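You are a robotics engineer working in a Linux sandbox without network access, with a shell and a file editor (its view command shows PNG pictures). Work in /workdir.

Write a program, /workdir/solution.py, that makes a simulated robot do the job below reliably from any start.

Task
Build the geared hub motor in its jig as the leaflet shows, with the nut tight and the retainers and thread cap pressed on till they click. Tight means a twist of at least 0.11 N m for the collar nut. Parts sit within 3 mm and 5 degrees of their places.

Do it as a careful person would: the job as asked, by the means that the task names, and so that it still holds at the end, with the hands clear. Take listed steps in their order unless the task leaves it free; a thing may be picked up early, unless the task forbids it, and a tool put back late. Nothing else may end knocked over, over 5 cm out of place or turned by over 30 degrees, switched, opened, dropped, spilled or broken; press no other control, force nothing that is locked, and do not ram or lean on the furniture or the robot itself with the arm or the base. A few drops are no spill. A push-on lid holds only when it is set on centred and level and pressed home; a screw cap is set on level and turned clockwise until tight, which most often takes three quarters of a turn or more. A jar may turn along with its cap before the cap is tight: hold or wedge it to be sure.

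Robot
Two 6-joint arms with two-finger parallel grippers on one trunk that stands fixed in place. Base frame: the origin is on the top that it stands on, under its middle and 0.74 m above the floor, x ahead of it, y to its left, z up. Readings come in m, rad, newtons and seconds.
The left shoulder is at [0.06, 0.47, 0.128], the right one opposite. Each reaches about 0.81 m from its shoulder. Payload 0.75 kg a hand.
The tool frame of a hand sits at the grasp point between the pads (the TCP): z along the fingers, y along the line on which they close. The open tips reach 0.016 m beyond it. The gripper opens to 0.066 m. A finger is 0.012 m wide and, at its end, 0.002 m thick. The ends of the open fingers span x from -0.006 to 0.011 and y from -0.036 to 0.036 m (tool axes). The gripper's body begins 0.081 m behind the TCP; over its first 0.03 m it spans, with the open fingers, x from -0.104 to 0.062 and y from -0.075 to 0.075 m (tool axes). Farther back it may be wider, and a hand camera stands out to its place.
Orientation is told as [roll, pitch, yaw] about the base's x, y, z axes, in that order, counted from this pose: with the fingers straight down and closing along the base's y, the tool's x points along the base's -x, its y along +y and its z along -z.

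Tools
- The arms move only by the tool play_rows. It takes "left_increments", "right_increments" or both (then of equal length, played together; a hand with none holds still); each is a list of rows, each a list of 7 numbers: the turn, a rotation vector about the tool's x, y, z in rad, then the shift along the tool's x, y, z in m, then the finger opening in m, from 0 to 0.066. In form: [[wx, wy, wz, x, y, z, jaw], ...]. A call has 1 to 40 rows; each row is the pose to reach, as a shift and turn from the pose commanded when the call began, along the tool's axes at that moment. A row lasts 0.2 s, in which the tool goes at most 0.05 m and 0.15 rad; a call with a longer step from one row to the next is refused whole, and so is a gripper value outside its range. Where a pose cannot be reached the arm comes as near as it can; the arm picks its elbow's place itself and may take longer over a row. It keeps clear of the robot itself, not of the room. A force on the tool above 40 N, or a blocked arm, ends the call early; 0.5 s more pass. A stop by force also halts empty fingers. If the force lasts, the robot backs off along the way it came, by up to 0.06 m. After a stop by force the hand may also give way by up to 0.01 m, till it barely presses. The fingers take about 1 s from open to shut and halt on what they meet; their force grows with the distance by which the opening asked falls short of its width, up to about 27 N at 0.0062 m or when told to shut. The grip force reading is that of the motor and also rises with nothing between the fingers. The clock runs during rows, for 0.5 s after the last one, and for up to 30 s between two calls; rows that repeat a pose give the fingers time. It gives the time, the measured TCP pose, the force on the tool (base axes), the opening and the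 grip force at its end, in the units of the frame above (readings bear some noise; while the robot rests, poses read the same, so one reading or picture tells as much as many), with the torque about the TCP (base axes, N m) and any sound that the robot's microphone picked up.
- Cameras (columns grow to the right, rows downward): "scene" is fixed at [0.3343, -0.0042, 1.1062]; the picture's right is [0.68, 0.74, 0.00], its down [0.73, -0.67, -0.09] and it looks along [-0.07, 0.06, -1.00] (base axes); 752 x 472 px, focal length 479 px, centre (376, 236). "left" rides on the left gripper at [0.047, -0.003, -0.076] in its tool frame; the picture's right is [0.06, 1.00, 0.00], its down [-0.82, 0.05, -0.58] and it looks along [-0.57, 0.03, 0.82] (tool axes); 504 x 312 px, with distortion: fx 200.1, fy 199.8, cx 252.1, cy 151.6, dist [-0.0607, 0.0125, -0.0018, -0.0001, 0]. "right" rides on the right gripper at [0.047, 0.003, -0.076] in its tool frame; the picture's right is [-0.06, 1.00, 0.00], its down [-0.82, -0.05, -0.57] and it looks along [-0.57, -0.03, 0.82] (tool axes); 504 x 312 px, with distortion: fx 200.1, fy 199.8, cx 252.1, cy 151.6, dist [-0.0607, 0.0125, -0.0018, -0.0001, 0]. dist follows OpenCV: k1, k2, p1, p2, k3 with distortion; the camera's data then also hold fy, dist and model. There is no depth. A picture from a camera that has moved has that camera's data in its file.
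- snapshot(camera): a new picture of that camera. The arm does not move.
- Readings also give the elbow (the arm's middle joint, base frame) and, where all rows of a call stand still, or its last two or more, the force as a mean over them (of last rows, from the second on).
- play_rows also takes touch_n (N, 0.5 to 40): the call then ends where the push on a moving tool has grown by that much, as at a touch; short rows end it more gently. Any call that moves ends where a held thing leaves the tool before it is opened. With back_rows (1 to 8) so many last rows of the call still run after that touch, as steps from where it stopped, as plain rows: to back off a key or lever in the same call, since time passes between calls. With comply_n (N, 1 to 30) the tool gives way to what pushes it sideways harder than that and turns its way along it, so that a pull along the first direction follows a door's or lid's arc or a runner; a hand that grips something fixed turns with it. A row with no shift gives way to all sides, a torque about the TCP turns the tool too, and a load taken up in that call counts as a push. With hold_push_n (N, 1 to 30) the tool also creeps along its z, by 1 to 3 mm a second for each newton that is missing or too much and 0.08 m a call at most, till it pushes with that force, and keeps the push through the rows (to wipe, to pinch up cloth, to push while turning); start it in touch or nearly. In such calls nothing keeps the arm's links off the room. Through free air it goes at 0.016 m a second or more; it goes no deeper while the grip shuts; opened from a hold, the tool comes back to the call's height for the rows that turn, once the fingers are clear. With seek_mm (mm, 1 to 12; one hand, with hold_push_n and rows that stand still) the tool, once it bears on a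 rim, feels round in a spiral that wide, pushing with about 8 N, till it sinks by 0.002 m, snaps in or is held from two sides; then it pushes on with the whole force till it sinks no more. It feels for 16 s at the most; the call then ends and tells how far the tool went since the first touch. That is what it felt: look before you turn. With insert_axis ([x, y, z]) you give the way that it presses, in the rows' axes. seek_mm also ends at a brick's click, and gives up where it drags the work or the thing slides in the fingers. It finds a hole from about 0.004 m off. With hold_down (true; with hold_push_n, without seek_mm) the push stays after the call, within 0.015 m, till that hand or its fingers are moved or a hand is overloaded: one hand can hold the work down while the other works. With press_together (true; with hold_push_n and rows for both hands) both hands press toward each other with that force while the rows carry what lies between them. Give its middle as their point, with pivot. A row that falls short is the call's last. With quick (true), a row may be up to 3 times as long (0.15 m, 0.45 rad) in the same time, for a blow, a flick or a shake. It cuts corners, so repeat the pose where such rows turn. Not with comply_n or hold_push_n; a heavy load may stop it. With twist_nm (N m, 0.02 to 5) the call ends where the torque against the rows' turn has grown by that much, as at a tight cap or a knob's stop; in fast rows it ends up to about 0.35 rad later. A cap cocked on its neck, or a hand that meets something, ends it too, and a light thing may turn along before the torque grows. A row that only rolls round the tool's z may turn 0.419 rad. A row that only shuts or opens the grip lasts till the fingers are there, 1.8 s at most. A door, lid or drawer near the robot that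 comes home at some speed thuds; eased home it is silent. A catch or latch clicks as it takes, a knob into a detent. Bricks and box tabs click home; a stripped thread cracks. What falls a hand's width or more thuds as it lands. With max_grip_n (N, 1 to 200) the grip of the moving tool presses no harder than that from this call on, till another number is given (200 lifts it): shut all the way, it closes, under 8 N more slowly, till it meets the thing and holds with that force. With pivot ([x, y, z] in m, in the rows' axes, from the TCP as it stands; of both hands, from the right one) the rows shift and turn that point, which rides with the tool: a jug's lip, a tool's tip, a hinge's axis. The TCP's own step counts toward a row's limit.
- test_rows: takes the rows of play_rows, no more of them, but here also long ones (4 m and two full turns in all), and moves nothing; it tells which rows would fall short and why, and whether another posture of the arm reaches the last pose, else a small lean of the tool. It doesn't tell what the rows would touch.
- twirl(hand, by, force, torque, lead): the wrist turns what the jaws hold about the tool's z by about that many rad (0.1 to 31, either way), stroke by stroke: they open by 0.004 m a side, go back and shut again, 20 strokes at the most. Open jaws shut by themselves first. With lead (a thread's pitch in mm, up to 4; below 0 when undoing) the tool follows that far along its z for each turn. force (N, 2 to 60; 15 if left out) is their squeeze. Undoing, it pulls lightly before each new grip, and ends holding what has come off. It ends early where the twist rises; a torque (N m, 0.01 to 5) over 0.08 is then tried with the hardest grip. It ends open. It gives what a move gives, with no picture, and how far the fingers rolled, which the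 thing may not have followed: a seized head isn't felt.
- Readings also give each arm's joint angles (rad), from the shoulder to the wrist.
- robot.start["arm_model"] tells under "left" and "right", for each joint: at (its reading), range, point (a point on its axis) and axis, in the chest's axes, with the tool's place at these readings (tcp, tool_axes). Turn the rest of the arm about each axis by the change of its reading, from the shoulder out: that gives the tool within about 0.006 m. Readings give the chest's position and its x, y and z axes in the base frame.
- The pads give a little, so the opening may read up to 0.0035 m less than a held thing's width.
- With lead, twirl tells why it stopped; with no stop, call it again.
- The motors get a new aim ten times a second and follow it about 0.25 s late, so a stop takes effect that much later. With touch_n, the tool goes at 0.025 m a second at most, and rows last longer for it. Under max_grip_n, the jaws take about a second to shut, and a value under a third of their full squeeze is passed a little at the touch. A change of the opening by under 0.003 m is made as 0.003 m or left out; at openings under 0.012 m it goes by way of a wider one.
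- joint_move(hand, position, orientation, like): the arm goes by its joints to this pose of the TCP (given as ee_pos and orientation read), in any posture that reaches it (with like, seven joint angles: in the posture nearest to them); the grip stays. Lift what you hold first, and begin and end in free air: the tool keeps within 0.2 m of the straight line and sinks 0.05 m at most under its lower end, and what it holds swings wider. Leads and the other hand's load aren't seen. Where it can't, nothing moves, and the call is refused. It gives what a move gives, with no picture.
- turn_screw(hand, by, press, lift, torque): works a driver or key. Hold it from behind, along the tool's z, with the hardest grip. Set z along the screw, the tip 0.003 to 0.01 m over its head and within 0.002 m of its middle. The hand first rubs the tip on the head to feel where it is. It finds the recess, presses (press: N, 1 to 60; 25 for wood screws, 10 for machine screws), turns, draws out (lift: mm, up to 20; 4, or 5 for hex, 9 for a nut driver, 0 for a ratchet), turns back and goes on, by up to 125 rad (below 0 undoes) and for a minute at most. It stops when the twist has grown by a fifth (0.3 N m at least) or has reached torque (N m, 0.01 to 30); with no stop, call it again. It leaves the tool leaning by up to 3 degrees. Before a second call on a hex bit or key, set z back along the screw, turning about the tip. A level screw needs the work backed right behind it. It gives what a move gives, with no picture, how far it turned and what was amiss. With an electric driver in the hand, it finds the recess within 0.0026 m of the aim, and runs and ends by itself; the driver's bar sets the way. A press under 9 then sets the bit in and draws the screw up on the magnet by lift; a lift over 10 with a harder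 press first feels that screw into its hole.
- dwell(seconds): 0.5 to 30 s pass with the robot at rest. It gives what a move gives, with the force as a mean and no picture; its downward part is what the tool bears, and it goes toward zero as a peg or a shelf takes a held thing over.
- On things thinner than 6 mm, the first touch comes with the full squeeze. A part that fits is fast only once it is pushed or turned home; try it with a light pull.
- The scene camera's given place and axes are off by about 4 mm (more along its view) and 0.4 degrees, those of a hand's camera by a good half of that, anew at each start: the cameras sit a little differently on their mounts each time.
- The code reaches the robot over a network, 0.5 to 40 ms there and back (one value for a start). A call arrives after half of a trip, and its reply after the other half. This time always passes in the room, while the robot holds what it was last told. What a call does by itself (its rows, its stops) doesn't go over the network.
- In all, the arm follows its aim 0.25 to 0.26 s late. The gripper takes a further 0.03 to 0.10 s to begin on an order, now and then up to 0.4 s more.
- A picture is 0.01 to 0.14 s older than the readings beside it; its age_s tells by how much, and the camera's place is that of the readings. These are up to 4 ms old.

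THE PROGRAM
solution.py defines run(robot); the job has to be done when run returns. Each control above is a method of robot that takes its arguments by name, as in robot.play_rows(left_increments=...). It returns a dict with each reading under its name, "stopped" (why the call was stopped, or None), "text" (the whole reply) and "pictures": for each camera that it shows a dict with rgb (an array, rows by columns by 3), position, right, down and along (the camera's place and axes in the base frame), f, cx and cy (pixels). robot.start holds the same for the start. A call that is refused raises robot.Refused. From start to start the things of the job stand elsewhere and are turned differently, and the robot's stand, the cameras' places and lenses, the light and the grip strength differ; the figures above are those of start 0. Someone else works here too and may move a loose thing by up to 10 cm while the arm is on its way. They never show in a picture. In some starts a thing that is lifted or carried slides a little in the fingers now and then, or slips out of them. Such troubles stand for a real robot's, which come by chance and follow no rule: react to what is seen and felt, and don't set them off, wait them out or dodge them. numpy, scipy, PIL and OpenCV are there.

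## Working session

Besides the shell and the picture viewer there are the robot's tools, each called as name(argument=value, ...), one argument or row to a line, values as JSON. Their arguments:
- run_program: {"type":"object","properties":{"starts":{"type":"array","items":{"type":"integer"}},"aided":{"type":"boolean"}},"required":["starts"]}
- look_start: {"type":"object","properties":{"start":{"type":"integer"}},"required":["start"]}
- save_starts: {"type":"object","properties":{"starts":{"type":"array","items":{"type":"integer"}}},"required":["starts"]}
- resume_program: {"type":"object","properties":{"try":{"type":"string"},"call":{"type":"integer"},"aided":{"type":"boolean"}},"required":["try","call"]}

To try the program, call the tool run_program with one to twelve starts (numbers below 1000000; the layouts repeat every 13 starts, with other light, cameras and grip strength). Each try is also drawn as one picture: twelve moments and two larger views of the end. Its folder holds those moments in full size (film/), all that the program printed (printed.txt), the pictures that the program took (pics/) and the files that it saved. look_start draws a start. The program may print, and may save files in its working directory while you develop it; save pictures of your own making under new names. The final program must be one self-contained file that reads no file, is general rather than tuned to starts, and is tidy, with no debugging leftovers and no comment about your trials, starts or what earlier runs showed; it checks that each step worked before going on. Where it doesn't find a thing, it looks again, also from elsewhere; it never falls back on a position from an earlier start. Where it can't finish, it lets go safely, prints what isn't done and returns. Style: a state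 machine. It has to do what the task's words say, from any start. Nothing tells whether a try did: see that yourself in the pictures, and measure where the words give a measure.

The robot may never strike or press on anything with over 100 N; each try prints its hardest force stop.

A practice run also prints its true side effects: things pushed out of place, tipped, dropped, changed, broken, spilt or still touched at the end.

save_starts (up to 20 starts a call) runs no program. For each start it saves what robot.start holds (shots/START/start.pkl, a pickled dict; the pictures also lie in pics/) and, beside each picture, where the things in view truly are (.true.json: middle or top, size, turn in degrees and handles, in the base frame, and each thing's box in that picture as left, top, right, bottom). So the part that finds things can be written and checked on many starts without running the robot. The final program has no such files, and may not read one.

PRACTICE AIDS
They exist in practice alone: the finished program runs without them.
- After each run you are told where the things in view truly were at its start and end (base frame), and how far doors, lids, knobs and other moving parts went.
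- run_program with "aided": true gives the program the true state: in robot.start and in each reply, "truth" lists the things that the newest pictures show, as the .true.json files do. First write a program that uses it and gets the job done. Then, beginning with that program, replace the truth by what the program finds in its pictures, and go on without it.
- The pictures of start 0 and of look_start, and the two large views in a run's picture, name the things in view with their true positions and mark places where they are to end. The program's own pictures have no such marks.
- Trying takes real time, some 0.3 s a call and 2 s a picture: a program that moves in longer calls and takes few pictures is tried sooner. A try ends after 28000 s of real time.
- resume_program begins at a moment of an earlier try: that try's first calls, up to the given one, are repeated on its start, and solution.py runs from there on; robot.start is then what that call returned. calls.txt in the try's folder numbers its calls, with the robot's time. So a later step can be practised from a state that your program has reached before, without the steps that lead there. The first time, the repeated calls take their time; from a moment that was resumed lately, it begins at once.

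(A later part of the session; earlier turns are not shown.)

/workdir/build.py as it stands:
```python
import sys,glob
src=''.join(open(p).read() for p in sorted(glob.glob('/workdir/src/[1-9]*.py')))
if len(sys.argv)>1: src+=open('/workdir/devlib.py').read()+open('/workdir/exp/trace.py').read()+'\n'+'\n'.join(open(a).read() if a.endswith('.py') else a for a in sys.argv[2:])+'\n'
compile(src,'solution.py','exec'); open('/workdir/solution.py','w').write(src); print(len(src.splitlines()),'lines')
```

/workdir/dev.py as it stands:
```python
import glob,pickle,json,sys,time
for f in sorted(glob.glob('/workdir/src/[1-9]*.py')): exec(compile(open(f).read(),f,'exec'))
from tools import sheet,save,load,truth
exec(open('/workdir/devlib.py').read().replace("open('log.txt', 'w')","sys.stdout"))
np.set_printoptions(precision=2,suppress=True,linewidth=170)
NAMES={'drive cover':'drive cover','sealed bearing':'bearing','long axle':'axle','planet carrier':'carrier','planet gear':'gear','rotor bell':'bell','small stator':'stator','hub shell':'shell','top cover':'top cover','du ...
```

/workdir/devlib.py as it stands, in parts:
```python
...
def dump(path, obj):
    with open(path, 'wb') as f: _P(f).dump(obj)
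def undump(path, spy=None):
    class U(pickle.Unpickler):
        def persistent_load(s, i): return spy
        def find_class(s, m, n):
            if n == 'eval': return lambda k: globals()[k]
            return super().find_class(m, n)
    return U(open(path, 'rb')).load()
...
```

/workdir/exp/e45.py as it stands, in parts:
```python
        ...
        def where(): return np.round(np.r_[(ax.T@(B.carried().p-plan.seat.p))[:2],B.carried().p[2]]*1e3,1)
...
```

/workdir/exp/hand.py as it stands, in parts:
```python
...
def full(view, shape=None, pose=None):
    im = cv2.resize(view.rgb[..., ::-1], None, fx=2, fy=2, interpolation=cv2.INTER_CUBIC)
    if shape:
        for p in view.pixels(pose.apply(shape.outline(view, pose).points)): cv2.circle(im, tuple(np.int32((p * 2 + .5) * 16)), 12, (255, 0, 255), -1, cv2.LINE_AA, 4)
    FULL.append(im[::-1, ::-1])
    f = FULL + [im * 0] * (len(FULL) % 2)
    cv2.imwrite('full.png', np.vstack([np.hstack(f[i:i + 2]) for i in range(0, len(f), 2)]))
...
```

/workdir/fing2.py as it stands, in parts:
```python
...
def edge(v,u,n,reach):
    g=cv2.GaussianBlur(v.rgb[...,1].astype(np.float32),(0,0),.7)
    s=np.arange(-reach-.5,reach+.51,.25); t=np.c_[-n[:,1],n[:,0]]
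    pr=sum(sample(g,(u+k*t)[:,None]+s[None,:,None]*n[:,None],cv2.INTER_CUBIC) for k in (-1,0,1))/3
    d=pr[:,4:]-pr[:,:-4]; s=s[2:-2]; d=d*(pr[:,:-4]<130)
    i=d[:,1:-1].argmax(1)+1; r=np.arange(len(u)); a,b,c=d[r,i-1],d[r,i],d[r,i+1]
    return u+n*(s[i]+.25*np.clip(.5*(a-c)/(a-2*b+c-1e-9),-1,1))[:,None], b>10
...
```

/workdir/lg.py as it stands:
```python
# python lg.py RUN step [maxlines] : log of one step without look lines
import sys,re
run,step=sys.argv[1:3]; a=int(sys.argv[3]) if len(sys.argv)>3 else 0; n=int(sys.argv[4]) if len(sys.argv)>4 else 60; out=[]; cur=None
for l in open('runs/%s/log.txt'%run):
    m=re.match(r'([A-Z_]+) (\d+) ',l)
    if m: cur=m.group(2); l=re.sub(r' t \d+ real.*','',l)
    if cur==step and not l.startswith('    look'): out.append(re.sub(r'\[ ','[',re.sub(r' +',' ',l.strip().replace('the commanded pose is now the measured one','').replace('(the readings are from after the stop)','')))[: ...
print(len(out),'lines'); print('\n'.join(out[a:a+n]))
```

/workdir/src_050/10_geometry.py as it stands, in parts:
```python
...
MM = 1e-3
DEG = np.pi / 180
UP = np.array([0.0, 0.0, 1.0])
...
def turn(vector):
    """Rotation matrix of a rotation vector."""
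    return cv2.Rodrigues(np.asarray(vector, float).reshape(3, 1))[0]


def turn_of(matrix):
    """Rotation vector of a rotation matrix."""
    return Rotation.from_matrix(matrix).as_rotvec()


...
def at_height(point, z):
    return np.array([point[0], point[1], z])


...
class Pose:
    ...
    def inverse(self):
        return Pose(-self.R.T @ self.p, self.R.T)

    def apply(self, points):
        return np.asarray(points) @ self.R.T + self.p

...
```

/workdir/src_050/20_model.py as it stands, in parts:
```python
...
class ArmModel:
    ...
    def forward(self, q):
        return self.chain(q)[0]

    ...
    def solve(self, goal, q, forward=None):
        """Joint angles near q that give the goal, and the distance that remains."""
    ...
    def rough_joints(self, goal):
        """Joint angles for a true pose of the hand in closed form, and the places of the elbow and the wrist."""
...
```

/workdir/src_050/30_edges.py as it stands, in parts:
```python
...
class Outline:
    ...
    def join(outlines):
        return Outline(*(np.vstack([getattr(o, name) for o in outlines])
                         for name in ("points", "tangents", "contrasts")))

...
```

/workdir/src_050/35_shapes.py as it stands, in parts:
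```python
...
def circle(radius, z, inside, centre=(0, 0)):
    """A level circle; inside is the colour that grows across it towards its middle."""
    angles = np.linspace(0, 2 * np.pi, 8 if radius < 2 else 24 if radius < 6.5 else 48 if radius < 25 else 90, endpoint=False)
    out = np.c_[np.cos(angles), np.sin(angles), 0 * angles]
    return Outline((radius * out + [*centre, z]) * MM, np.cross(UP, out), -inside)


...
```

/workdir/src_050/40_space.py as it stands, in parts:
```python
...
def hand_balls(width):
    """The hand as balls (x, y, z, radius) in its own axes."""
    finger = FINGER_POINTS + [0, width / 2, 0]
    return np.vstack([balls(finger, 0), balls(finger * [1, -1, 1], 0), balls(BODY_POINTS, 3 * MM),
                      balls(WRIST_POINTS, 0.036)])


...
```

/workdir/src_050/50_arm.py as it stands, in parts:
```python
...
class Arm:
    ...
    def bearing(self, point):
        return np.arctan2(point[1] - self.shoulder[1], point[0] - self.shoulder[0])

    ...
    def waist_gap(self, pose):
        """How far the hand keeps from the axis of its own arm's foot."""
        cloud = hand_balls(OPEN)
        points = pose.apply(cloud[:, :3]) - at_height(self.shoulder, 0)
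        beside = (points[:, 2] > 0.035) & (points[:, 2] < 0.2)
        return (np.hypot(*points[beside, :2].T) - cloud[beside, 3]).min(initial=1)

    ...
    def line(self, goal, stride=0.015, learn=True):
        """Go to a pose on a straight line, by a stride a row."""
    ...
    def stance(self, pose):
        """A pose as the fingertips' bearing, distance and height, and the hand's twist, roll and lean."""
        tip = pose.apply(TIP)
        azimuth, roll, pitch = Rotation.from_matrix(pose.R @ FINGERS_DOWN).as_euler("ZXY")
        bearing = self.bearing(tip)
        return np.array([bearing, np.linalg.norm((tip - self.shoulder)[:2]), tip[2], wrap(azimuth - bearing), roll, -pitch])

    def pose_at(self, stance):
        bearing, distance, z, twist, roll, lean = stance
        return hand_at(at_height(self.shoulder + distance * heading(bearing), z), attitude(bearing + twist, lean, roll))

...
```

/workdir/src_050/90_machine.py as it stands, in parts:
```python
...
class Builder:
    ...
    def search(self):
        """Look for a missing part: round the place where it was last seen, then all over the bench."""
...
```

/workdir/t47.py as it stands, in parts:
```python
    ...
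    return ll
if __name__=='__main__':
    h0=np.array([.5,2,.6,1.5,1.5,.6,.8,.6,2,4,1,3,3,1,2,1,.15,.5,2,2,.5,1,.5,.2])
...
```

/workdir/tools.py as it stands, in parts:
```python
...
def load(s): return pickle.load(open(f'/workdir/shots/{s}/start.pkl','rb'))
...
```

run_program(
  starts=[33,34,35,36,37,38,39,40,41,42],
  aided=true,
)

```text
start 33: the program ran to its end; ended at 909 s after 509 calls; force stops 0; side effects: none; picture: runs/050_start33/film.png
truly, at the start (base frame, m): drive cover middle [0.291, -0.172, 0.009], turned 78.0 degrees; sealed bearing middle [0.142, -0.071, 0.005], turned 87.0 degrees; planet carrier middle [0.306, -0.302, 0.019], turned 90.0 degrees; planet gear middle [0.172, -0.133, 0.006], turned 104.0 degrees; planet gear middle [0.172, -0.21, 0.006], turned 113.0 degrees; planet gear middle [0.167, -0.296, 0.006], turned 130.0 degrees; rotor bell middle [0.065, -0.15, 0.034], turned 90.0 degrees; small stator middle [0.33, 0.154, 0.019], turned 89.0 degrees; hub shell middle [0.016, 0.147, 0.046], turned 76.0 degrees; top cover middle [0.32, 0.304, 0.008], turned 92.0 degrees; sealed bearing middle [0.176, 0.157, 0.005], turned 98.0 degrees; dust seal middle [0.178, 0.266, 0.005], turned 57.0 degrees; brass spacer middle [-0.005, 0.325, 0.007], turned 118.0 degrees; thick washer middle [0.2, 0.425, 0.016], turned 90.0 degrees; gear retainer middle [0.329, -0.07, 0.005], turned 123.0 degrees; gear retainer middle [0.285, -0.062, 0.005], turned 71.0 degrees
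truly, at the end (base frame, m): drive cover middle [0.17, 0.041, 0.049], turned 107.0 degrees; sealed bearing middle [0.142, -0.071, 0.005], turned 87.0 degrees; long axle middle [0.17, 0.042, 0.105], turned 96.0 degrees; planet carrier middle [0.169, 0.042, 0.082], turned -65.0 degrees; planet gear middle [0.145, 0.059, 0.079], turned 113.0 degrees; planet gear middle [0.197, 0.054, 0.079], turned 1.0 degrees; planet gear middle [0.166, 0.012, 0.08], turned -56.0 degrees; rotor bell middle [0.065, -0.15, 0.034], turned 90.0 degrees; small stator middle [0.33, 0.154, 0.019], turned 89.0 degrees; hub shell middle [0.016, 0.147, 0.046], turned 76.0 degrees; top cover middle [0.32, 0.304, 0.008], turned 92.0 degrees; dust seal middle [0.178, 0.266, 0.005], turned 57.0 degrees; brass spacer middle [-0.005, 0.325, 0.007], turned 118.0 degrees; thick washer middle [0.2, 0.425, 0.016], turned 90.0 degrees; gear retainer middle [0.197, 0.054, 0.09], turned 43.0 degrees; gear retainer middle [0.145, 0.059, 0.09], turned 74.0 degrees
Stopped: the retainer would not go home. Not fitted: retainer, bell, stator, shell, top cover, bearing, seal, spacer, washer, nut, cap.
calls 509 real 1226 cpu 149 mem 347 9pres:SLIPx7

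start 34: the program ran to its end; ended at 1909 s after 1182 calls; force stops 0; side effects: none; picture: runs/050_start34/film.png
truly, at the start (base frame, m): drive cover middle [0.302, -0.142, 0.009], turned 74.0 degrees; sealed bearing middle [0.176, -0.073, 0.005], turned 85.0 degrees; long axle middle [0.065, -0.235, 0.101], turned 90.0 degrees; planet carrier middle [0.281, -0.313, 0.019], turned 76.0 degrees; planet gear middle [0.171, -0.174, 0.006], turned 105.0 degrees; planet gear middle [0.154, -0.251, 0.006], turned 78.0 degrees; planet gear middle [0.156, -0.31, 0.006], turned 86.0 degrees; rotor bell middle [0.065, -0.15, 0.034], turned 90.0 degrees; small stator middle [0.296, 0.191, 0.019], turned 98.0 degrees; hub shell middle [-0.007, 0.168, 0.046], turned 90.0 degrees; top cover middle [0.304, 0.332, 0.008], turned 87.0 degrees; sealed bearing middle [0.158, 0.227, 0.005], turned 122.0 degrees; dust seal middle [0.173, 0.303, 0.005], turned 117.0 degrees; brass spacer middle [0.059, 0.305, 0.007], turned 59.0 degrees; thick washer middle [0.2, 0.425, 0.016], turned 90.0 degrees; gear retainer middle [0.335, -0.019, 0.005], turned 50.0 degrees
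truly, at the end (base frame, m): hub shell middle [0.17, 0.04, 0.091], turned 84.0 degrees; top cover middle [0.17, 0.041, 0.141], turned 40.0 degrees; dust seal middle [0.17, 0.041, 0.154], turned 83.0 degrees; thick washer middle [0.17, 0.041, 0.174], turned -57.0 degrees; collar nut middle [0.17, 0.041, 0.183], turned 92.0 degrees; thread cap middle [0.17, 0.041, 0.197], turned 0.0 degrees
The hub motor is built.
calls 1182 real 3905 cpu 203 mem 414 8pres:SLIPx3 8pres 18insex6 18set_

start 35: the program ran to its end; ended at 1707 s after 973 calls; force stops 0; side effects: none; picture: runs/050_start35/film.png
truly, at the start (base frame, m): drive cover middle [0.295, -0.217, 0.009], turned 94.0 degrees; sealed bearing middle [0.186, -0.222, 0.005], turned 97.0 degrees; long axle middle [0.065, -0.335, 0.101], turned 90.0 degrees; planet carrier middle [0.28, -0.354, 0.019], turned 99.0 degrees; planet gear middle [0.179, -0.289, 0.006], turned 96.0 degrees; planet gear middle [0.157, -0.346, 0.006], turned 79.0 degrees; planet gear middle [0.266, -0.453, 0.006], turned 57.0 degrees; rotor bell middle [0.065, -0.25, 0.034], turned 90.0 degrees; small stator middle [0.284, 0.085, 0.019], turned 86.0 degrees; hub shell middle [0.033, 0.14, 0.046], turned 89.0 degrees; top cover middle [0.304, 0.206, 0.008], turned 92.0 degrees; sealed bearing middle [0.169, 0.126, 0.005], turned 114.0 degrees; dust seal middle [0.162, 0.214, 0.005], turned 122.0 degrees; brass spacer middle [0.071, 0.27, 0.007], turned 105.0 degrees; thick washer middle [0.2, 0.325, 0.016], turned 90.0 degrees; gear retainer middle [0.304, -0.12, 0.005], turned 127.0 degrees
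truly, at the end (base frame, m): drive cover middle [0.17, -0.06, 0.049], turned 124.0 degrees; hub shell middle [0.17, -0.061, 0.091], turned 150.0 degrees; top cover middle [0.17, -0.06, 0.141], turned 62.0 degrees; dust seal middle [0.17, -0.059, 0.154], turned -77.0 degrees; brass spacer middle [0.17, -0.06, 0.165], turned -66.0 degrees; thick washer middle [0.17, -0.06, 0.174], turned 40.0 degrees; collar nut middle [0.17, -0.059, 0.183], turned -66.0 degrees; thread cap middle [0.17, -0.059, 0.197], turned 15.0 degrees
The hub motor is built.
calls 973 real 3337 cpu 185 mem 397

start 36: the program ran to its end; ended at 1515 s after 913 calls; force stops 0; side effects: none; picture: runs/050_start36/film.png
truly, at the start (base frame, m): drive cover middle [0.282, -0.17, 0.009], turned 96.0 degrees; sealed bearing middle [0.182, -0.129, 0.005], turned 70.0 degrees; long axle middle [0.065, -0.285, 0.101], turned 90.0 degrees; planet carrier middle [0.276, -0.32, 0.019], turned 74.0 degrees; planet gear middle [0.159, -0.194, 0.006], turned 92.0 degrees; planet gear middle [0.128, -0.34, 0.006], turned 113.0 degrees; planet gear middle [0.184, -0.417, 0.006], turned 71.0 degrees; rotor bell middle [0.065, -0.2, 0.034], turned 90.0 degrees; small stator middle [0.322, 0.11, 0.019], turned 75.0 degrees; hub shell middle [0.101, 0.179, 0.046], turned 93.0 degrees; top cover middle [0.31, 0.277, 0.008], turned 82.0 degrees; sealed bearing middle [0.232, 0.108, 0.005], turned 61.0 degrees; brass spacer middle [0.216, 0.249, 0.007], turned 85.0 degrees; thick washer middle [0.2, 0.375, 0.016], turned 90.0 degrees; gear retainer middle [0.341, -0.041, 0.005], turned 79.0 degrees; gear retainer middle [0.277, -0.032, 0.005], turned 59.0 degrees
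truly, at the end (base frame, m): long axle middle [0.17, -0.01, 0.105], turned 94.0 degrees; hub shell middle [0.17, -0.011, 0.091], turned 99.0 degrees; top cover middle [0.17, -0.01, 0.141], turned 37.0 degrees; dust seal middle [0.17, -0.01, 0.154], turned -173.0 degrees; brass spacer middle [0.17, -0.01, 0.165], turned 71.0 degrees; thick washer middle [0.17, -0.01, 0.174], turned -180.0 degrees; collar nut middle [-0.002, 0.359, 0.007], turned 114.0 degrees; thread cap middle [0.367, 0.394, 0.007], turned 111.0 degrees
Stopped: no arm can take the nut to its seat. Not fitted: nut, cap.
calls 913 real 2362 cpu 216 mem 387 7pres:SLIPx3 7presx2 8pres:SLIPx2 8pres 18gras:SHORT 18choo:ke_the_nut_to_its_seatx13

start 37: the program ran to its end; ended at 1836 s after 1095 calls; force stops 0; side effects: none; picture: runs/050_start37/film.png
truly, at the start (base frame, m): drive cover middle [0.304, -0.229, 0.009], turned 88.0 degrees; sealed bearing middle [0.263, -0.128, 0.005], turned 97.0 degrees; long axle middle [0.065, -0.285, 0.101], turned 90.0 degrees; planet carrier middle [0.324, -0.366, 0.019], turned 93.0 degrees; planet gear middle [0.153, -0.211, 0.006], turned 107.0 degrees; planet gear middle [0.196, -0.306, 0.006], turned 83.0 degrees; planet gear middle [0.208, -0.383, 0.006], turned 99.0 degrees; rotor bell middle [0.065, -0.2, 0.034], turned 90.0 degrees; small stator middle [0.321, 0.133, 0.019], turned 110.0 degrees; hub shell middle [0.017, 0.135, 0.046], turned 83.0 degrees; top cover middle [0.322, 0.29, 0.008], turned 90.0 degrees; sealed bearing middle [0.194, 0.154, 0.005], turned 105.0 degrees; dust seal middle [0.142, 0.325, 0.005], turned 65.0 degrees; brass spacer middle [0.049, 0.315, 0.007], turned 96.0 degrees; thick washer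 middle [0.2, 0.375, 0.016], turned 90.0 degrees; gear retainer middle [0.181, -0.122, 0.005], turned 86.0 degrees
truly, at the end (base frame, m): drive cover middle [0.17, -0.01, 0.049], turned 162.0 degrees; hub shell middle [0.17, -0.01, 0.091], turned 109.0 degrees; top cover middle [0.17, -0.01, 0.141], turned 44.0 degrees; dust seal middle [0.17, -0.01, 0.154], turned -56.0 degrees; brass spacer middle [0.17, -0.01, 0.165], turned -9.0 degrees; thick washer middle [0.171, -0.01, 0.174], turned -28.0 degrees; collar nut middle [0.17, -0.01, 0.183], turned 88.0 degrees; thread cap middle [0.17, -0.01, 0.197], turned 43.0 degrees
The hub motor is built.
calls 1095 real 3511 cpu 195 mem 375 0gras:SLIP 8pres:SLIPx3 8pres

start 38: the program ran to its end; ended at 1822 s after 1097 calls; force stops 0; side effects: none; picture: runs/050_start38/film.png
truly, at the start (base frame, m): drive cover middle [0.278, -0.113, 0.009], turned 88.0 degrees; sealed bearing middle [0.15, -0.07, 0.005], turned 82.0 degrees; long axle middle [0.065, -0.235, 0.101], turned 90.0 degrees; planet carrier middle [0.306, -0.262, 0.019], turned 68.0 degrees; planet gear middle [0.171, -0.147, 0.006], turned 73.0 degrees; planet gear middle [0.184, -0.208, 0.006], turned 79.0 degrees; planet gear middle [0.186, -0.336, 0.006], turned 118.0 degrees; rotor bell middle [0.065, -0.15, 0.034], turned 90.0 degrees; small stator middle [0.334, 0.201, 0.019], turned 99.0 degrees; hub shell middle [0.023, 0.149, 0.046], turned 66.0 degrees; top cover middle [0.286, 0.32, 0.008], turned 91.0 degrees; sealed bearing middle [0.207, 0.186, 0.005], turned 66.0 degrees; dust seal middle [0.152, 0.375, 0.005], turned 90.0 degrees; brass spacer middle [0.087, 0.331, 0.007], turned 54.0 degrees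; thick washer middle [0.2, 0.425, 0.016], turned 90.0 degrees; gear retainer middle [0.195, -0.084, 0.005], turned 78.0 degrees
truly, at the end (base frame, m): drive cover middle [0.17, 0.04, 0.049], turned 103.0 degrees; hub shell middle [0.17, 0.041, 0.091], turned 58.0 degrees; top cover middle [0.17, 0.041, 0.141], turned 46.0 degrees; dust seal middle [0.17, 0.04, 0.154], turned 115.0 degrees; brass spacer middle [0.17, 0.04, 0.165], turned 107.0 degrees; thick washer middle [0.17, 0.041, 0.174], turned 83.0 degrees; collar nut middle [0.17, 0.04, 0.183], turned 86.0 degrees; thread cap middle [0.17, 0.04, 0.197], turned 12.0 degrees
The hub motor is built.
calls 1097 real 3499 cpu 202 mem 384 7pres:SLIPx6 7pres

start 39: the program ran to its end; ended at 1794 s after 1112 calls; force stops 0; side effects: none; picture: runs/050_start39/film.png
truly, at the start (base frame, m): drive cover middle [0.31, -0.119, 0.009], turned 90.0 degrees; sealed bearing middle [0.157, -0.111, 0.005], turned 121.0 degrees; long axle middle [0.065, -0.235, 0.101], turned 90.0 degrees; planet carrier middle [0.295, -0.278, 0.019], turned 61.0 degrees; planet gear middle [0.158, -0.186, 0.006], turned 77.0 degrees; planet gear middle [0.198, -0.254, 0.006], turned 71.0 degrees; planet gear middle [0.1, -0.345, 0.006], turned 58.0 degrees; rotor bell middle [0.065, -0.15, 0.034], turned 90.0 degrees; small stator middle [0.3, 0.19, 0.019], turned 85.0 degrees; hub shell middle [0.013, 0.153, 0.046], turned 70.0 degrees; top cover middle [0.309, 0.307, 0.008], turned 93.0 degrees; sealed bearing middle [0.178, 0.17, 0.005], turned 122.0 degrees; dust seal middle [0.206, 0.344, 0.005], turned 107.0 degrees; brass spacer middle [0.209, 0.233, 0.007], turned 60.0 degrees; thick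 washer middle [0.2, 0.425, 0.016], turned 90.0 degrees; gear retainer middle [0.272, 0.124, 0.005], turned 80.0 degrees
truly, at the end (base frame, m): hub shell middle [0.17, 0.04, 0.091], turned 80.0 degrees; top cover middle [0.17, 0.04, 0.141], turned 49.0 degrees; dust seal middle [0.17, 0.04, 0.154], turned 62.0 degrees; thick washer middle [0.17, 0.041, 0.174], turned 91.0 degrees; collar nut middle [0.17, 0.04, 0.183], turned 106.0 degrees; thread cap middle [0.17, 0.04, 0.197], turned 46.0 degrees
The hub motor is built.
calls 1112 real 3911 cpu 187 mem 381 4insex3 9insex2 19insex4

start 40: the program ran to its end; ended at 1771 s after 1077 calls; force stops 0; side effects: none; picture: runs/050_start40/film.png
truly, at the start (base frame, m): drive cover middle [0.277, -0.144, 0.009], turned 92.0 degrees; sealed bearing middle [0.056, -0.065, 0.005], turned 90.0 degrees; long axle middle [0.065, -0.235, 0.101], turned 90.0 degrees; planet carrier middle [0.315, -0.28, 0.019], turned 111.0 degrees; planet gear middle [0.159, -0.161, 0.006], turned 62.0 degrees; planet gear middle [0.172, -0.229, 0.006], turned 60.0 degrees; rotor bell middle [0.065, -0.15, 0.034], turned 90.0 degrees; small stator middle [0.32, 0.188, 0.019], turned 105.0 degrees; hub shell middle [0.035, 0.194, 0.046], turned 72.0 degrees; top cover middle [0.303, 0.323, 0.008], turned 88.0 degrees; sealed bearing middle [0.169, 0.23, 0.005], turned 123.0 degrees; dust seal middle [0.168, 0.371, 0.005], turned 100.0 degrees; brass spacer middle [0.108, 0.358, 0.007], turned 97.0 degrees; thick washer middle [0.2, 0.425, 0.016], turned 90.0 degrees; gear retainer middle [0.361, 0.022, 0.005], turned 87.0 degrees; gear retainer middle [0.283, 0.003, 0.005], turned 65.0 degrees
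truly, at the end (base frame, m): hub shell middle [0.171, 0.041, 0.091], turned 64.0 degrees; top cover middle [0.17, 0.041, 0.141], turned 45.0 degrees; dust seal middle [0.17, 0.041, 0.154], turned -11.0 degrees; brass spacer middle [0.17, 0.041, 0.165], turned 153.0 degrees; thick washer middle [0.169, 0.04, 0.174], turned 84.0 degrees; collar nut middle [0.17, 0.04, 0.183], turned 26.0 degrees; thread cap middle [0.17, 0.04, 0.197], turned 43.0 degrees
The hub motor is built.
calls 1077 real 3455 cpu 195 mem 379 3reac 3sear 9pres:SLIPx3 9pres

start 41: the program ran to its end; ended at 1707 s after 999 calls; force stops 0; side effects: none; picture: runs/050_start41/film.png
truly, at the start (base frame, m): drive cover middle [0.313, -0.159, 0.009], turned 92.0 degrees; sealed bearing middle [0.052, -0.112, 0.005], turned 92.0 degrees; long axle middle [0.065, -0.285, 0.101], turned 90.0 degrees; planet carrier middle [0.306, -0.351, 0.019], turned 68.0 degrees; planet gear middle [0.155, -0.133, 0.006], turned 78.0 degrees; planet gear middle [0.195, -0.232, 0.006], turned 115.0 degrees; rotor bell middle [0.065, -0.2, 0.034], turned 90.0 degrees; small stator middle [0.336, 0.155, 0.019], turned 105.0 degrees; hub shell middle [0.018, 0.166, 0.046], turned 110.0 degrees; top cover middle [0.293, 0.292, 0.008], turned 92.0 degrees; sealed bearing middle [0.235, 0.128, 0.005], turned 56.0 degrees; dust seal middle [0.173, 0.242, 0.005], turned 102.0 degrees; brass spacer middle [-0.016, 0.288, 0.007], turned 105.0 degrees; thick washer middle [0.2, 0.375, 0.016], turned 90.0 degrees; gear retainer middle [0.345, -0.019, 0.005], turned 102.0 degrees; gear retainer middle [0.306, -0.066, 0.005], turned 112.0 degrees
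truly, at the end (base frame, m): hub shell middle [0.17, -0.01, 0.091], turned 132.0 degrees; top cover middle [0.17, -0.01, 0.141], turned 47.0 degrees; dust seal middle [0.17, -0.01, 0.154], turned 69.0 degrees; thick washer middle [0.17, -0.01, 0.174], turned 133.0 degrees; collar nut middle [0.17, -0.01, 0.183], turned -179.0 degrees; thread cap middle [0.17, -0.01, 0.197], turned -57.0 degrees
The hub motor is built.
calls 999 real 3404 cpu 186 mem 382 19gras:SHORT

start 42: the program ran to its end; ended at 1680 s after 975 calls; force stops 0; side effects: none; picture: runs/050_start42/film.png
truly, at the start (base frame, m): drive cover middle [0.299, -0.14, 0.009], turned 96.0 degrees; sealed bearing middle [0.156, -0.081, 0.005], turned 109.0 degrees; long axle middle [0.065, -0.235, 0.101], turned 90.0 degrees; planet carrier middle [0.324, -0.304, 0.019], turned 101.0 degrees; planet gear middle [0.154, -0.163, 0.006], turned 94.0 degrees; planet gear middle [0.146, -0.247, 0.006], turned 104.0 degrees; planet gear middle [0.068, -0.314, 0.006], turned 81.0 degrees; rotor bell middle [0.065, -0.15, 0.034], turned 90.0 degrees; small stator middle [0.317, 0.183, 0.019], turned 77.0 degrees; hub shell middle [0.022, 0.229, 0.046], turned 85.0 degrees; top cover middle [0.312, 0.321, 0.008], turned 98.0 degrees; sealed bearing middle [0.144, 0.219, 0.005], turned 106.0 degrees; dust seal middle [0.146, 0.283, 0.005], turned 85.0 degrees; brass spacer middle [0.125, 0.337, 0.007], turned 74.0 degrees; thick washer middle [0.2, 0.425, 0.016], turned 90.0 degrees; gear retainer middle [0.362, 0.026, 0.005], turned 109.0 degrees
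truly, at the end (base frame, m): drive cover middle [0.17, 0.04, 0.049], turned 126.0 degrees; hub shell middle [0.17, 0.04, 0.091], turned 97.0 degrees; top cover middle [0.17, 0.041, 0.141], turned 53.0 degrees; dust seal middle [0.17, 0.04, 0.154], turned 48.0 degrees; brass spacer middle [0.17, 0.04, 0.166], turned 95.0 degrees; thick washer middle [0.17, 0.041, 0.175], turned 48.0 degrees; collar nut middle [0.17, 0.04, 0.183], turned 99.0 degrees; thread cap middle [0.17, 0.041, 0.197], turned 4.0 degrees
The hub motor is built.
calls 975 real 3251 cpu 182 mem 390
```

```bash
cd /workdir; grep -n "^PRESS 9" -A6 runs/050_start33/log.txt | cut -c1-170 | head -40; grep -n "grip\|play_rows" runs/050_start33/calls.txt | sed -n 1,2p | cut -c1-300
```

```text
528:PRESS 9 retainer call 441 t 0 real 1068
529-      442 tip [  5.8  22.6 130.4] F [-1.1 -1.2 -0.5] T 0.02 w 10.4 
530-      443 tip [  5.8  22.6 130.4] F [-1.3 -0.8  0.5] T 0.03 w 10.4 
531-      444 tip [  5.8  22.6 130.4] F [-0.9 -1.2 -0.3] T -0.02 w 10.4 
532-      445 tip [  5.8  22.6 130.4] F [ 0.3 -1.8  0. ] T 0.00 w 10.4 
533-      446 tip [ 23.5 -13.  131. ] F [-1.2 -2.9 -1.8] T -0.03 w 3.4 
534-  SETBACK the right arm was stopped: stopped in row 4 (right hand): the held thing left the tool; the commanded pose is now the measured one
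--
545:PRESS 9 retainer call 451 t 0 real 1087
546-      452 tip [ -2.2  27.7 139.3] F [ 0.3 -2.2  0.4] T -0.03 w 11.3 
547-      453 tip [ -2.2  27.7 139.3] F [ 0.6 -1.5 -0.3] T -0.01 w 11.3 
548-      454 tip [ -2.2  27.6 139.3] F [ 0.8 -1.   0.1] T 0.02 w 11.3 
549-      455 tip [ -2.2  27.6 139.3] F [ 0.7 -1.4  0.1] T -0.05 w 11.3 
550-      456 tip [-38.2  -0.3 146.2] F [0.7 2.  1.1] T -0.04 w 5.0 
551-  SETBACK the right arm was stopped: stopped in row 4 (right hand): the held thing left the tool; the commanded pose is now the measured one
--
562:PRESS 9 retainer call 461 t 0 real 1110
563-      462 tip [  6.8  24.6 137.3] F [-1.  -3.9 -0.7] T -0.05 w 10.8 
564-      463 tip [  6.8  24.6 137.2] F [-2.1 -4.3  1. ] T -0.04 w 10.8 
565-      464 tip [  6.8  24.6 137.2] F [-1.5 -5.2 -0.3] T -0.03 w 10.8 
566-      465 tip [  6.8  24.6 137.2] F [-1.2 -5.1  0.9] T -0.04 w 10.8 
567-      466 tip [ 27.5 -14.8 140.4] F [-0.8 -2.3 -1. ] T -0.02 w 3.9 
568-  SETBACK the right arm was stopped: stopped in row 4 (right hand): the held thing left the tool; the commanded pose is now the measured one
--
579:PRESS 9 retainer call 471 t 0 real 1136
580-      472 tip [ -4.1  27.9 134.7] F [ 0.3 -0.5  0.1] T -0.04 w 11.1 
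581-      473 tip [ -4.1  27.9 134.7] F [ 1.2 -0.2  1.6] T -0.02 w 11.1 
582-      474 tip [ -4.1  27.9 134.7] F [ 0.5 -0.5  0. ] T -0.04 w 11.1 
583-      475 tip [ -4.1  27.9 134.7] F [ 0.2 -0.4  2. ] T 0.00 w 11.1 
584-      476 tip [-40.6  -2.1 135.8] F [-0.1  0.7 -0.2] T -0.01 w 3.3 
585-  SETBACK the right arm was stopped: stopped in row 5 (right hand): the held thing left the tool; the commanded pose is now the measured one
--
596:PRESS 9 retainer call 481 t 0 real 1160
597-      482 tip [  5.4  23.3 131.9] F [-0.2 -2.  -0.2] T -0.02 w 10.6 
598-      483 tip [  5.4  23.3 131.9] F [-0.5 -2.   0.2] T 0.02 w 10.6 
599-      484 tip [  5.4  23.3 131.9] F [-0.5 -1.8  0.3] T 0.00 w 10.6 
600-      485 tip [  5.4  23.3 131.9] F [-0.5 -1.4  0.6] T 0.06 w 10.6 
601-      486 tip [ 24.1 -15.3 131.7] F [-1.3 -2.6 -1.1] T 0.00 w 3.2 
602-  SETBACK the right arm was stopped: stopped in row 4 (right hand): the held thing left the tool; the commanded pose is now the measured one
--
1:1 4.0 s play_rows
2:2 7.4 s play_rows
```

```bash
cd /workdir && python lg.py 050_start36 18 | cut -c1-150 | head -24; python lg.py 050_start41 19 | cut -c1-150 | head -24
```

```text
51 lines
CHOOSE 18 nut call 903
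plan left to axle m1.8 at [-6. 358. 0.] lean -40 twist 55 -> 93
REACH 18 nut call 903
fit nut s0.69 n102 at [-6.4 357.4 0. ] d [-0.6 -0.4 0. ] [0. 0. -0.1] tilt 0.0
GRASP 18 nut call 906
907 tip [6.8 -9.8 25.4] F [0.5 -0.2 2.8] T -0.05 w 34.5
908 tip [6.6 -8.5 24.4] F [0.3 0.7 0.8] T 0.03 w 34.5
909 tip [5.5 -9.3 24.4] F [0.1 -0.9 -0.7] T -0.07 w 34.5
910 tip [1.4 -1.2 12.5] F [0.2 -4.2 2.8] T -0.11 w 34.2
SETBACK the left arm fell short
RECOVER 18 nut call 910
911 tip [12.1 -20.6 40.5] F [0.4 0.4 -2.4] T -0.01 w 34.5
CHOOSE 18 nut call 911
SETBACK no arm can take the nut to its seat
RECOVER 18 nut call 911
CHOOSE 18 nut call 911
SETBACK no arm can take the nut to its seat
RECOVER 18 nut call 911
CHOOSE 18 nut call 911
SETBACK no arm can take the nut to its seat
RECOVER 18 nut call 911
CHOOSE 18 nut call 911
SETBACK no arm can take the nut to its seat
64 lines
CHOOSE 19 cap call 940
plan left to axle m2.7 at [192. 423. 0.] lean -30 twist -55 -> 107
REACH 19 cap call 940
fit cap s0.65 n112 at [191.4 422.8 0. ] d [-0.1 0.1 0. ] [0. 0. 0.] tilt 0.0
GRASP 19 cap call 944
945 tip [2.4 -11. 22.1] F [0.4 -0.7 2.1] T 0.06 w 32.0
946 tip [2.2 -9.7 21.7] F [-0.3 -0.3 0.2] T -0.03 w 32.0
947 tip [0.8 -3.2 10.2] F [1.2 -1. 2.1] T 0.06 w 32.0
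SETBACK the left arm fell short
RECOVER 19 cap call 947
948 tip [2.5 -16.8 38.5] F [-0.2 0.1 -2. ] T -0.02 w 32.0
CHOOSE 19 cap call 948
plan left to axle m1.9 at [191. 423. 0.] lean 40 twist 125 -> 2
REACH 19 cap call 948
fit cap s0.67 n112 at [191.7 420.6 0. ] d [0.2 -2.2 0. ] [0. 0. 0.] tilt 0.0
GRASP 19 cap call 952
953 tip [2.6 -14.7 22.4] F [0.8 -1.3 1.6] T 0.07 w 32.0
954 tip [0.5 -0.2 5.9] F [0.4 -1.1 2.4] T 0.07 w 32.0
955 tip [0.5 -0.2 5.8] F [0.5 -1.6 1.5] T 0.04 w 16.4
fit cap s0.65 n66 at [192.7 420. 0. ] d [1.1 -0.6 0. ] [0. 0. 0.] tilt 0.0
957 tip [8. -31.3 46.4] F [0.7 0.4 -2.8] T -0.02 w 16.4
CARRY 19 cap call 957
fit cap s0.60 n63 at [201.1 387.7 40.7] d [0. -0.1 -0.1] [-0.7 -0.1 -0. ] tilt 0.3
```

```bash
cd /workdir && cat > exp/e51.py <<'E'
def EXPERIMENT(B):
    arm=B.cell.arms['left']; out=[]; seen=set(); rng=np.random.default_rng(1)
    origin=arm.model.forward(arm.aim); s0=arm.stance(origin)
    cases=[(b,tw,le,z,j) for b,j in ((-120,.034),) for tw in (0,30,60,90,120,150,-30,-60,-90,-120,-150) for le in (-40,-20,0,20,40) for z in (5,20,45,90)]
    cases+=[(rng.uniform(-130,20),rng.uniform(-160,160),rng.uniform(-45,45),rng.choice([3,10,25,50,120,200]),rng.choice([.028,.046,.066])) for _ in range(260)]
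    for b,tw,le,z,j in cases:
        st=np.array([b*DEG,.215,z*MM,tw*DEG,0,le*DEG]); far=st+[0,.09,.1,0,0,0]
        way=[s0+(far-s0)*k/4 for k in (1,2,3,4)]+[st-[0,r,0,0,0,0] for r in np.arange(36)*.004]
        steps=[origin.inverse()@arm.pose_at(s) for s in way]
        try: txt=B.robot.test_rows(left_increments=[[*turn_of(s.R).tolist(),*s.p.tolist(),float(j)] for s in steps])['text']
        except B.robot.Refused as e: txt='REFUSED '+str(e)
        out.append((b,tw,le,z,j,txt))
    dump('tests.pkl',(out,arm.model))
E
python build.py dev exp/e51.py
```

```text
2473 lines
```

run_program(
  starts=[36],
  aided=true,
)

```text
start 36: the program ran to its end; ended at 5 s after 480 calls; force stops 0; side effects: none; picture: runs/051_start36/film.png
truly, at the start (base frame, m): drive cover middle [0.282, -0.17, 0.009], turned 96.0 degrees; sealed bearing middle [0.182, -0.129, 0.005], turned 70.0 degrees; long axle middle [0.065, -0.285, 0.101], turned 90.0 degrees; planet carrier middle [0.276, -0.32, 0.019], turned 74.0 degrees; planet gear middle [0.159, -0.194, 0.006], turned 92.0 degrees; planet gear middle [0.128, -0.34, 0.006], turned 113.0 degrees; planet gear middle [0.184, -0.417, 0.006], turned 71.0 degrees; rotor bell middle [0.065, -0.2, 0.034], turned 90.0 degrees; small stator middle [0.322, 0.11, 0.019], turned 75.0 degrees; hub shell middle [0.101, 0.179, 0.046], turned 93.0 degrees; top cover middle [0.31, 0.277, 0.008], turned 82.0 degrees; sealed bearing middle [0.232, 0.108, 0.005], turned 61.0 degrees; brass spacer middle [0.216, 0.249, 0.007], turned 85.0 degrees; thick washer middle [0.2, 0.375, 0.016], turned 90.0 degrees; gear retainer middle [0.341, -0.041, 0.005], turned 79.0 degrees; gear retainer middle [0.277, -0.032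, 0.005], turned 59.0 degrees
truly, at the end (base frame, m): drive cover middle [0.282, -0.17, 0.009], turned 96.0 degrees; sealed bearing middle [0.182, -0.129, 0.005], turned 70.0 degrees; long axle middle [0.065, -0.285, 0.101], turned 90.0 degrees; planet carrier middle [0.276, -0.32, 0.019], turned 74.0 degrees; planet gear middle [0.159, -0.194, 0.006], turned 92.0 degrees; planet gear middle [0.128, -0.34, 0.006], turned 113.0 degrees; planet gear middle [0.184, -0.417, 0.006], turned 71.0 degrees; rotor bell middle [0.065, -0.2, 0.034], turned 90.0 degrees; small stator middle [0.322, 0.11, 0.019], turned 75.0 degrees; hub shell middle [0.101, 0.179, 0.046], turned 93.0 degrees; top cover middle [0.31, 0.277, 0.008], turned 82.0 degrees; sealed bearing middle [0.232, 0.108, 0.005], turned 61.0 degrees; brass spacer middle [0.216, 0.249, 0.007], turned 85.0 degrees; thick washer middle [0.2, 0.375, 0.016], turned 90.0 degrees; gear retainer middle [0.341, -0.041, 0.005], turned 79.0 degrees; gear retainer middle [0.277, -0.032, 0.005], turned 59.0 degrees
calls 480 real 132 cpu 2 mem 105
```

```bash
cd /workdir && cat > t55.py <<'E'
import sys; sys.argv=['x','']
from dev import *
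import re,collections
out,mod=undump('runs/051_start36/tests.pkl')
c=collections.Counter(re.sub(r'[-\d.]+','#',t[-1])[:260] for t in out)
for k,n in c.most_common(7): print(n,k,'\n')
print(out[0][-1][:900])
E
python t55.py
```

```text
48 every row is in reach 

46 left hand would fall short: row #, #, #, #, #, #, #, #, #, #, #, #, #, #, #, #, #, #, #, #, #, #, #, #, #, #, #, #, #, #, #, #, #, #, #, #, # (row #: joint # at its end (# is at the shoulder); short by # m and # rad; no clear posture reaches the last pose from 

39 left hand would fall short: row #, #, #, #, #, #, #, #, #, #, #, #, #, #, #, #, #, #, #, #, #, #, #, #, #, #, #, #, #, #, #, #, #, #, #, #, #, # (row #: the arm would meet the robot's body; short by # m and # rad; no clear posture reaches the last pose from he 

27 left hand would fall short: row #, #, #, #, #, #, #, #, #, #, #, #, #, #, #, #, #, #, #, #, #, #, #, #, #, #, #, #, #, #, #, #, #, #, #, #, #, # (row #: joint # at its end (# is at the shoulder); short by # m and # rad; no clear posture reaches the last pose f 

22 left hand would fall short: row #, #, #, #, #, #, #, #, #, #, #, #, #, #, #, #, #, #, #, #, #, # (row #: the arm would meet the robot's body; short by # m and # rad; no clear posture reaches the last pose from here) 

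17 left hand would fall short: row #, #, #, #, #, #, #, #, #, #, #, #, #, #, #, #, #, # (row #: the arm would meet the robot's body; short by # m and # rad; no clear posture reaches the last pose from here) 

15 left hand would fall short: row #, #, #, #, #, #, #, #, #, #, #, #, #, #, #, #, #, #, #, #, #, #, #, #, #, #, #, #, #, #, #, #, #, #, #, # (row #: the arm would meet the robot's body; short by # m and # rad; no clear posture reaches the last pose from here) 

left hand would fall short: row 3, 4, 5, 6, 7, 8, 9, 10, 11, 12, 13, 14, 15, 16, 17, 18, 19, 20, 21, 22, 23, 24, 25, 26, 27, 28, 29, 30, 31, 32, 33, 34, 35, 36, 37, 38, 39, 40 (row 3: the arm would meet the robot's body; short by 0.018 m and 0.087 rad; no clear posture reaches the last pose from here)
```

```bash
cd /workdir && cat > t55.py <<'E'
import sys; sys.argv=['x','']
from dev import *
import re,collections
out,mod=undump('runs/051_start36/tests.pkl')
def parse(t):
    m=re.search(r'\(row (\d+): ([^;]*); short by ([\d.]+) m and ([\d.]+)',t)
    return (int(m[1]),'B' if 'body' in m[2] else re.sub(r'joint (\d).*',r'J\1',m[2])[:4],float(m[3])) if m else (41,'-',0)
R=[(*o[:5],*parse(o[5])) for o in out]
if __name__=='__main__':
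  for tw in (0,30,60,90,120,150,-30,-60,-90,-120,-150):
    print('%4d'%tw,' | '.join(' '.join('%3s%-2s'%((215-4*(r[5]-5)) if r[5]>4 else 'x',r[6]) for r in R[:220] if r[1]==tw and r[2]==le) for le in (-40,-20,0,20,40)))
E
python t55.py
```

```text
   0   xB    xB    xB    xB  |   xB    xB    xB    xB  | 127B  123B  115B   99B  | 199B  187B  139B  107B  | 215B  215B  215B  135B 
  30   xB    xB    xB    xB  |   xB    xB  127B  119B  | 151B  151B  139B  123B  | 175B  175B  159B  127B  | 215B  207B  195B  159J1
  60 139B  143B  143B  139B  | 155B  155B  151B  135B  | 171B  171B  163B  123B  | 195B  183B  175B  143B  | 207B  203B  187B  143J1
  90 167B  167B  163B  147B  | 175B  167B  163B  143B  | 171B  167B  163B  107B  | 171B  167B  163B  143B  | 191B  183B  159B  143B 
 120 215B  211B  191B  143B  | 203B  187B  183B  143B  | 175B  175B  167B  115B  | 159B  159B  151B  135B  | 159B  159B  143B  135B 
 150 215B  215B  215B  163B  | 215B  207B  167B  127B  | 155B  155B  143B  115B  | 131B  131B  131B  115B  | 123B  119B  123B  115B 
 -30   xB    xB    xB    xB  |   xB    xB    xB    xB  | 147B  147B  135B  115B  | 187B  175B  155B  123B  | 215B  203B  199B  151B 
 -60   xB    xB    xB    xB  |   xB    xB    xB    xB  | 171B  171B  159B  119B  | 195B  183B  175B  139B  | 211B  207B  191B  139B 
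 -90   xB    xB    xB    xB  |   xB    xB    xB    xB  |   xJ6   xJ6   xJ6   xJ6 |   xJ6   xJ6   xJ6   xJ6 |   xJ6   xJ6   xJ6   xJ6
-120   xB    xB    xB    xB  |   xB    xB    xB    xJ6 |   xJ6   xJ6   xJ6   xJ6 |   xJ6   xJ6   xJ6   xJ6 |   xJ6   xJ6   xJ6   xJ6
-150   xJ6   xJ6   xJ6   xJ6 |   xJ6   xJ6   xJ6   xJ6 |   xJ6   xJ6   xJ6   xJ6 |   xJ6   xJ6   xJ6   xJ6 |   xJ6   xJ6   xJ6   xJ6
```

```bash
cd /workdir && cat > t56.py <<'E'
from t55 import *
B=undump('runs/050_start36/ck18.pkl')[0]; arm=B.cell.arms['left']
print('limits',mod.limits.round(2).tolist()); print('points',(mod.points*1e3).round().tolist())
E_=[]
for b,tw,le,z,j,row,why,short in R:
    if why!='B' or row<6: continue
    st=np.array([b*DEG,.215-.004*(row-5)+.002,z*MM,tw*DEG,0,le*DEG]); P=arm.pose_at(st)
    e=mod.errors.copy(); q=mod.rough_joints(P)[0]; q=mod.solve(P,q)[0]
    E_.append((b,tw,le,z,j,st[1],P,q))
pickle.dump([(*e[:6],e[6].p,e[6].R,e[7]) for e in E_],open('v/edge.pkl','wb'))
zs=np.arange(0,.32,.02); rows=[]
for b,tw,le,z,j,r,P,q in E_:
    c=hand_balls(j); p=P.apply(c[:,:3])-at_height(arm.shoulder,0); rr=np.hypot(*p[:,:2].T)-c[:,3]
    rows.append([rr[(p[:,2]>=a)&(p[:,2]<a+.02)].min(initial=1) for a in zs])
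rows=np.array(rows)*1e3; print(len(rows)); print('z   ',(zs*1e3).astype(int)); print('min ',rows.min(0).astype(int)); print('p10 ',np.percentile(rows,10,axis=0).astype(int))
wg=np.array([arm.waist_gap(e[6]) for e in E_])*1e3; print('waist gap at edge',np.percentile(wg,[0,5,25,50,75,95,100]).round())
img=np.full((700,1000,3),255,np.uint8)
for b,tw,le,z,j,r,P,q in E_:
    c=hand_balls(j); p=P.apply(c[:,:3])-at_height(arm.shoulder,0); p=p@turn(UP*(q[0]-mod.home[0]+arm.bearing(mod.tool.p))); rr=np.hypot(*p[:,:2].T)
    for a,h,rad in zip(rr,p[:,2],c[:,3]): cv2.circle(img,(int(a*2000),int(690-h*2000)),max(int(rad*2000),1),(0,0,0) if rad==0 else (200,100,0) if rad<.01 else (0,180,0),1)
for k in range(0,500,20): cv2.line(img,(2*k,0),(2*k,700),(200,200,255),1); cv2.line(img,(0,690-2*k),(1000,690-2*k),(200,200,255),1)
cv2.imwrite('v/base.png',img[:,:600])
E
python t56.py
```

```text
limits [[-3.05, 3.05], [-1.82, 1.22], [0.03, 3.11], [-3.05, 3.05], [-1.83, 2.2], [-3.05, 3.05]]
points [[60.0, 470.0, 80.0], [60.0, 470.0, 128.0], [159.0, 341.0, 387.0], [277.0, 188.0, 439.0], [336.0, 112.0, 465.0], [334.0, 113.0, 360.0]]
277
z    [  0  20  40  60  80 100 120 140 160 180 200 220 240 260 280 300]
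min  [ 98 100 102  93  67  33  18  21  13   5  -1 -18 -34   0   3  13]
p10  [129 117 113 107  94  70  59  52  45  43  37  43  61  75  78  97]
waist gap at edge [  6.  27.  64.  89. 100. 112. 127.]
```

View /workdir/v/base.png

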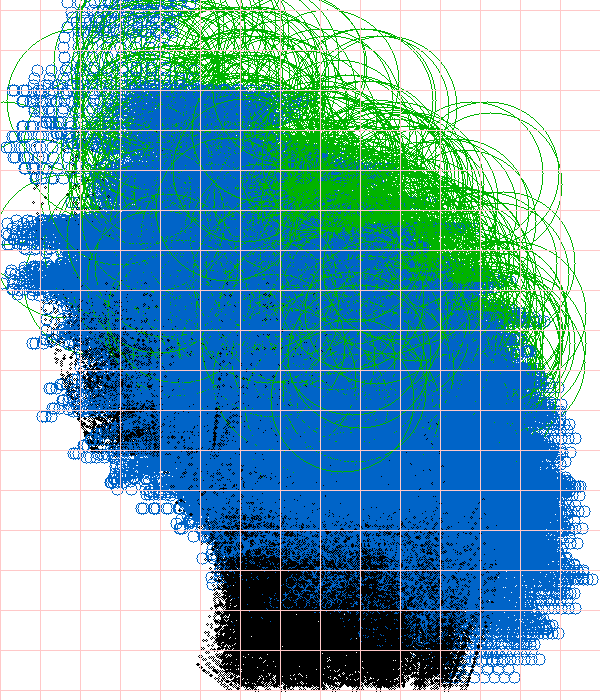

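```bash
cd /workdir && cat > t57.py <<'E'
import pickle,numpy as np
from scipy.optimize import least_squares
np.set_printoptions(linewidth=200,suppress=True,precision=1)
E=pickle.load(open('v/edge.pkl','rb'))
p=np.array([e[6] for e in E])*1e3-[60,470,0]; R=np.array([e[7] for e in E]); jaw=np.array([e[4] for e in E])*1e3; Q=np.array([e[8] for e in E])
def dist(x,n):
    top,r0=x[:2]; out=[]
    for k in range(n):
        cx,cy,cz,r=x[2+4*k:6+4*k]
        for s in (-1,1):
            c=np.c_[np.full(len(p),cx),s*(cy+(jaw/2 if k==0 else 0*jaw)),np.full(len(p),cz)]; w=p+np.einsum('nij,nj->ni',R,c)
            a=np.hypot(w[:,0],w[:,1])-r0; b=w[:,2]-top
            out.append(np.where((a>0)&(b>0),np.hypot(a,b),np.maximum(a,b))-r)
    return np.array(out)
rng=np.random.default_rng(0)
for n in (1,2,3,4):
    best=None
    for t in range(25):
        x=np.r_[rng.uniform(20,80),rng.uniform(20,90),np.concatenate([[rng.normal(0,20),rng.uniform(0,40),rng.uniform(-90,10),rng.uniform(10,60)] for _ in range(n)])]
        r=least_squares(lambda x:np.r_[dist(x,n).min(0),.01*x],x,loss='soft_l1',f_scale=2,max_nfev=60)
        if best is None or r.cost<best.cost: best=r
    d=dist(best.x,n); m=d.min(0); print(n,'cost %.0f'%best.cost,best.x,'res',np.percentile(m,[1,5,25,50,75,95,99]),np.bincount(d.argmin(0)//2))
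for i in np.argsort(-abs(m))[:12]: print(np.array(E[i][:6])*[1,1,1,1,1e3,1e3],m[i].round(),Q[i])
E
python t57.py
```

```text
1 cost 3103 [ 38.1 -14.8   0.5  16.4 -58.6 167.3] res [-20.9 -12.7  -5.5   0.1   5.4  16.   30.7] [277]
2 cost 1971 [ 64.   46.2   3.3  20.   -6.   77.3  -2.3  33.5 -83.5 109.5] res [-15.3 -10.3  -3.5   0.2   3.4  10.6  20.7] [145 132]
3 cost 1779 [  57.4   37.   -62.7  -22.1 -141.9  119.3   -0.8   33.6  -83.3  119.3    2.3   39.3  -11.4   90.1] res [-11.8  -9.2  -3.   -0.1   2.9   9.8  20.4] [  2 125 150]
4 cost 1724 [ 63.   48.2  57.   34.4 -28.7  31.8  -0.4  39.8 -17.7  79.5  -1.6  33.8 -86.8 108.2   4.5  37.8   0.9  71.8] res [-12.7  -9.4  -2.7  -0.    3.   10.5  20.2] [ 16  76 113  72]
[-69.8 -47.7  42.7 200.   28.   77. ] 76.0 [-0.5 -0.9  2.5  0.5  2.2 -2.4]
[-120.    0.   20.    5.   34.  201.] 25.0 [ 2.1 -0.5  2.8  0.   0.4 -0. ]
[-120.   90.    0.   90.   34.  109.] -24.0 [ 2.1 -0.8  2.6  0.   1.3  1.5]
[-22.7  -2.9  15.7   3.   66.  193. ] 22.0 [ 0.4 -0.4  2.8  0.   0.5 -0.1]
[-120.    0.   20.   20.   34.  189.] 19.0 [ 2.1 -0.6  2.8  0.   0.5 -0. ]
[-46.9 136.3 -44.8 120.   28.  153. ] 17.0 [-0.4 -0.7  2.7  0.7  1.5  1. ]
[-120.   90.   40.    5.   34.  193.] 17.0 [ 2.7  0.   2.5 -0.6  1.1  2.6]
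[-120.  120.    0.   90.   34.  117.] -15.0 [ 2.1 -0.8  2.6  0.   1.3  2.1]
[-120.   90.   40.   20.   34.  185.] 13.0 [ 2.7 -0.   2.5 -0.6  1.2  2.6]
[-120.  -30.   40.   20.   34.  205.] -13.0 [ 1.4 -0.4  2.9  1.1  0.7 -2.1]
[-62.7 -42.3 -35.1   3.   28.  121. ] -13.0 [ 1.5  0.   2.5 -0.2  1.2 -0.2]
[-120.  120.   40.    5.   34.  161.] 12.0 [ 2.6  0.1  2.4 -0.4  1.2  2.8]
```

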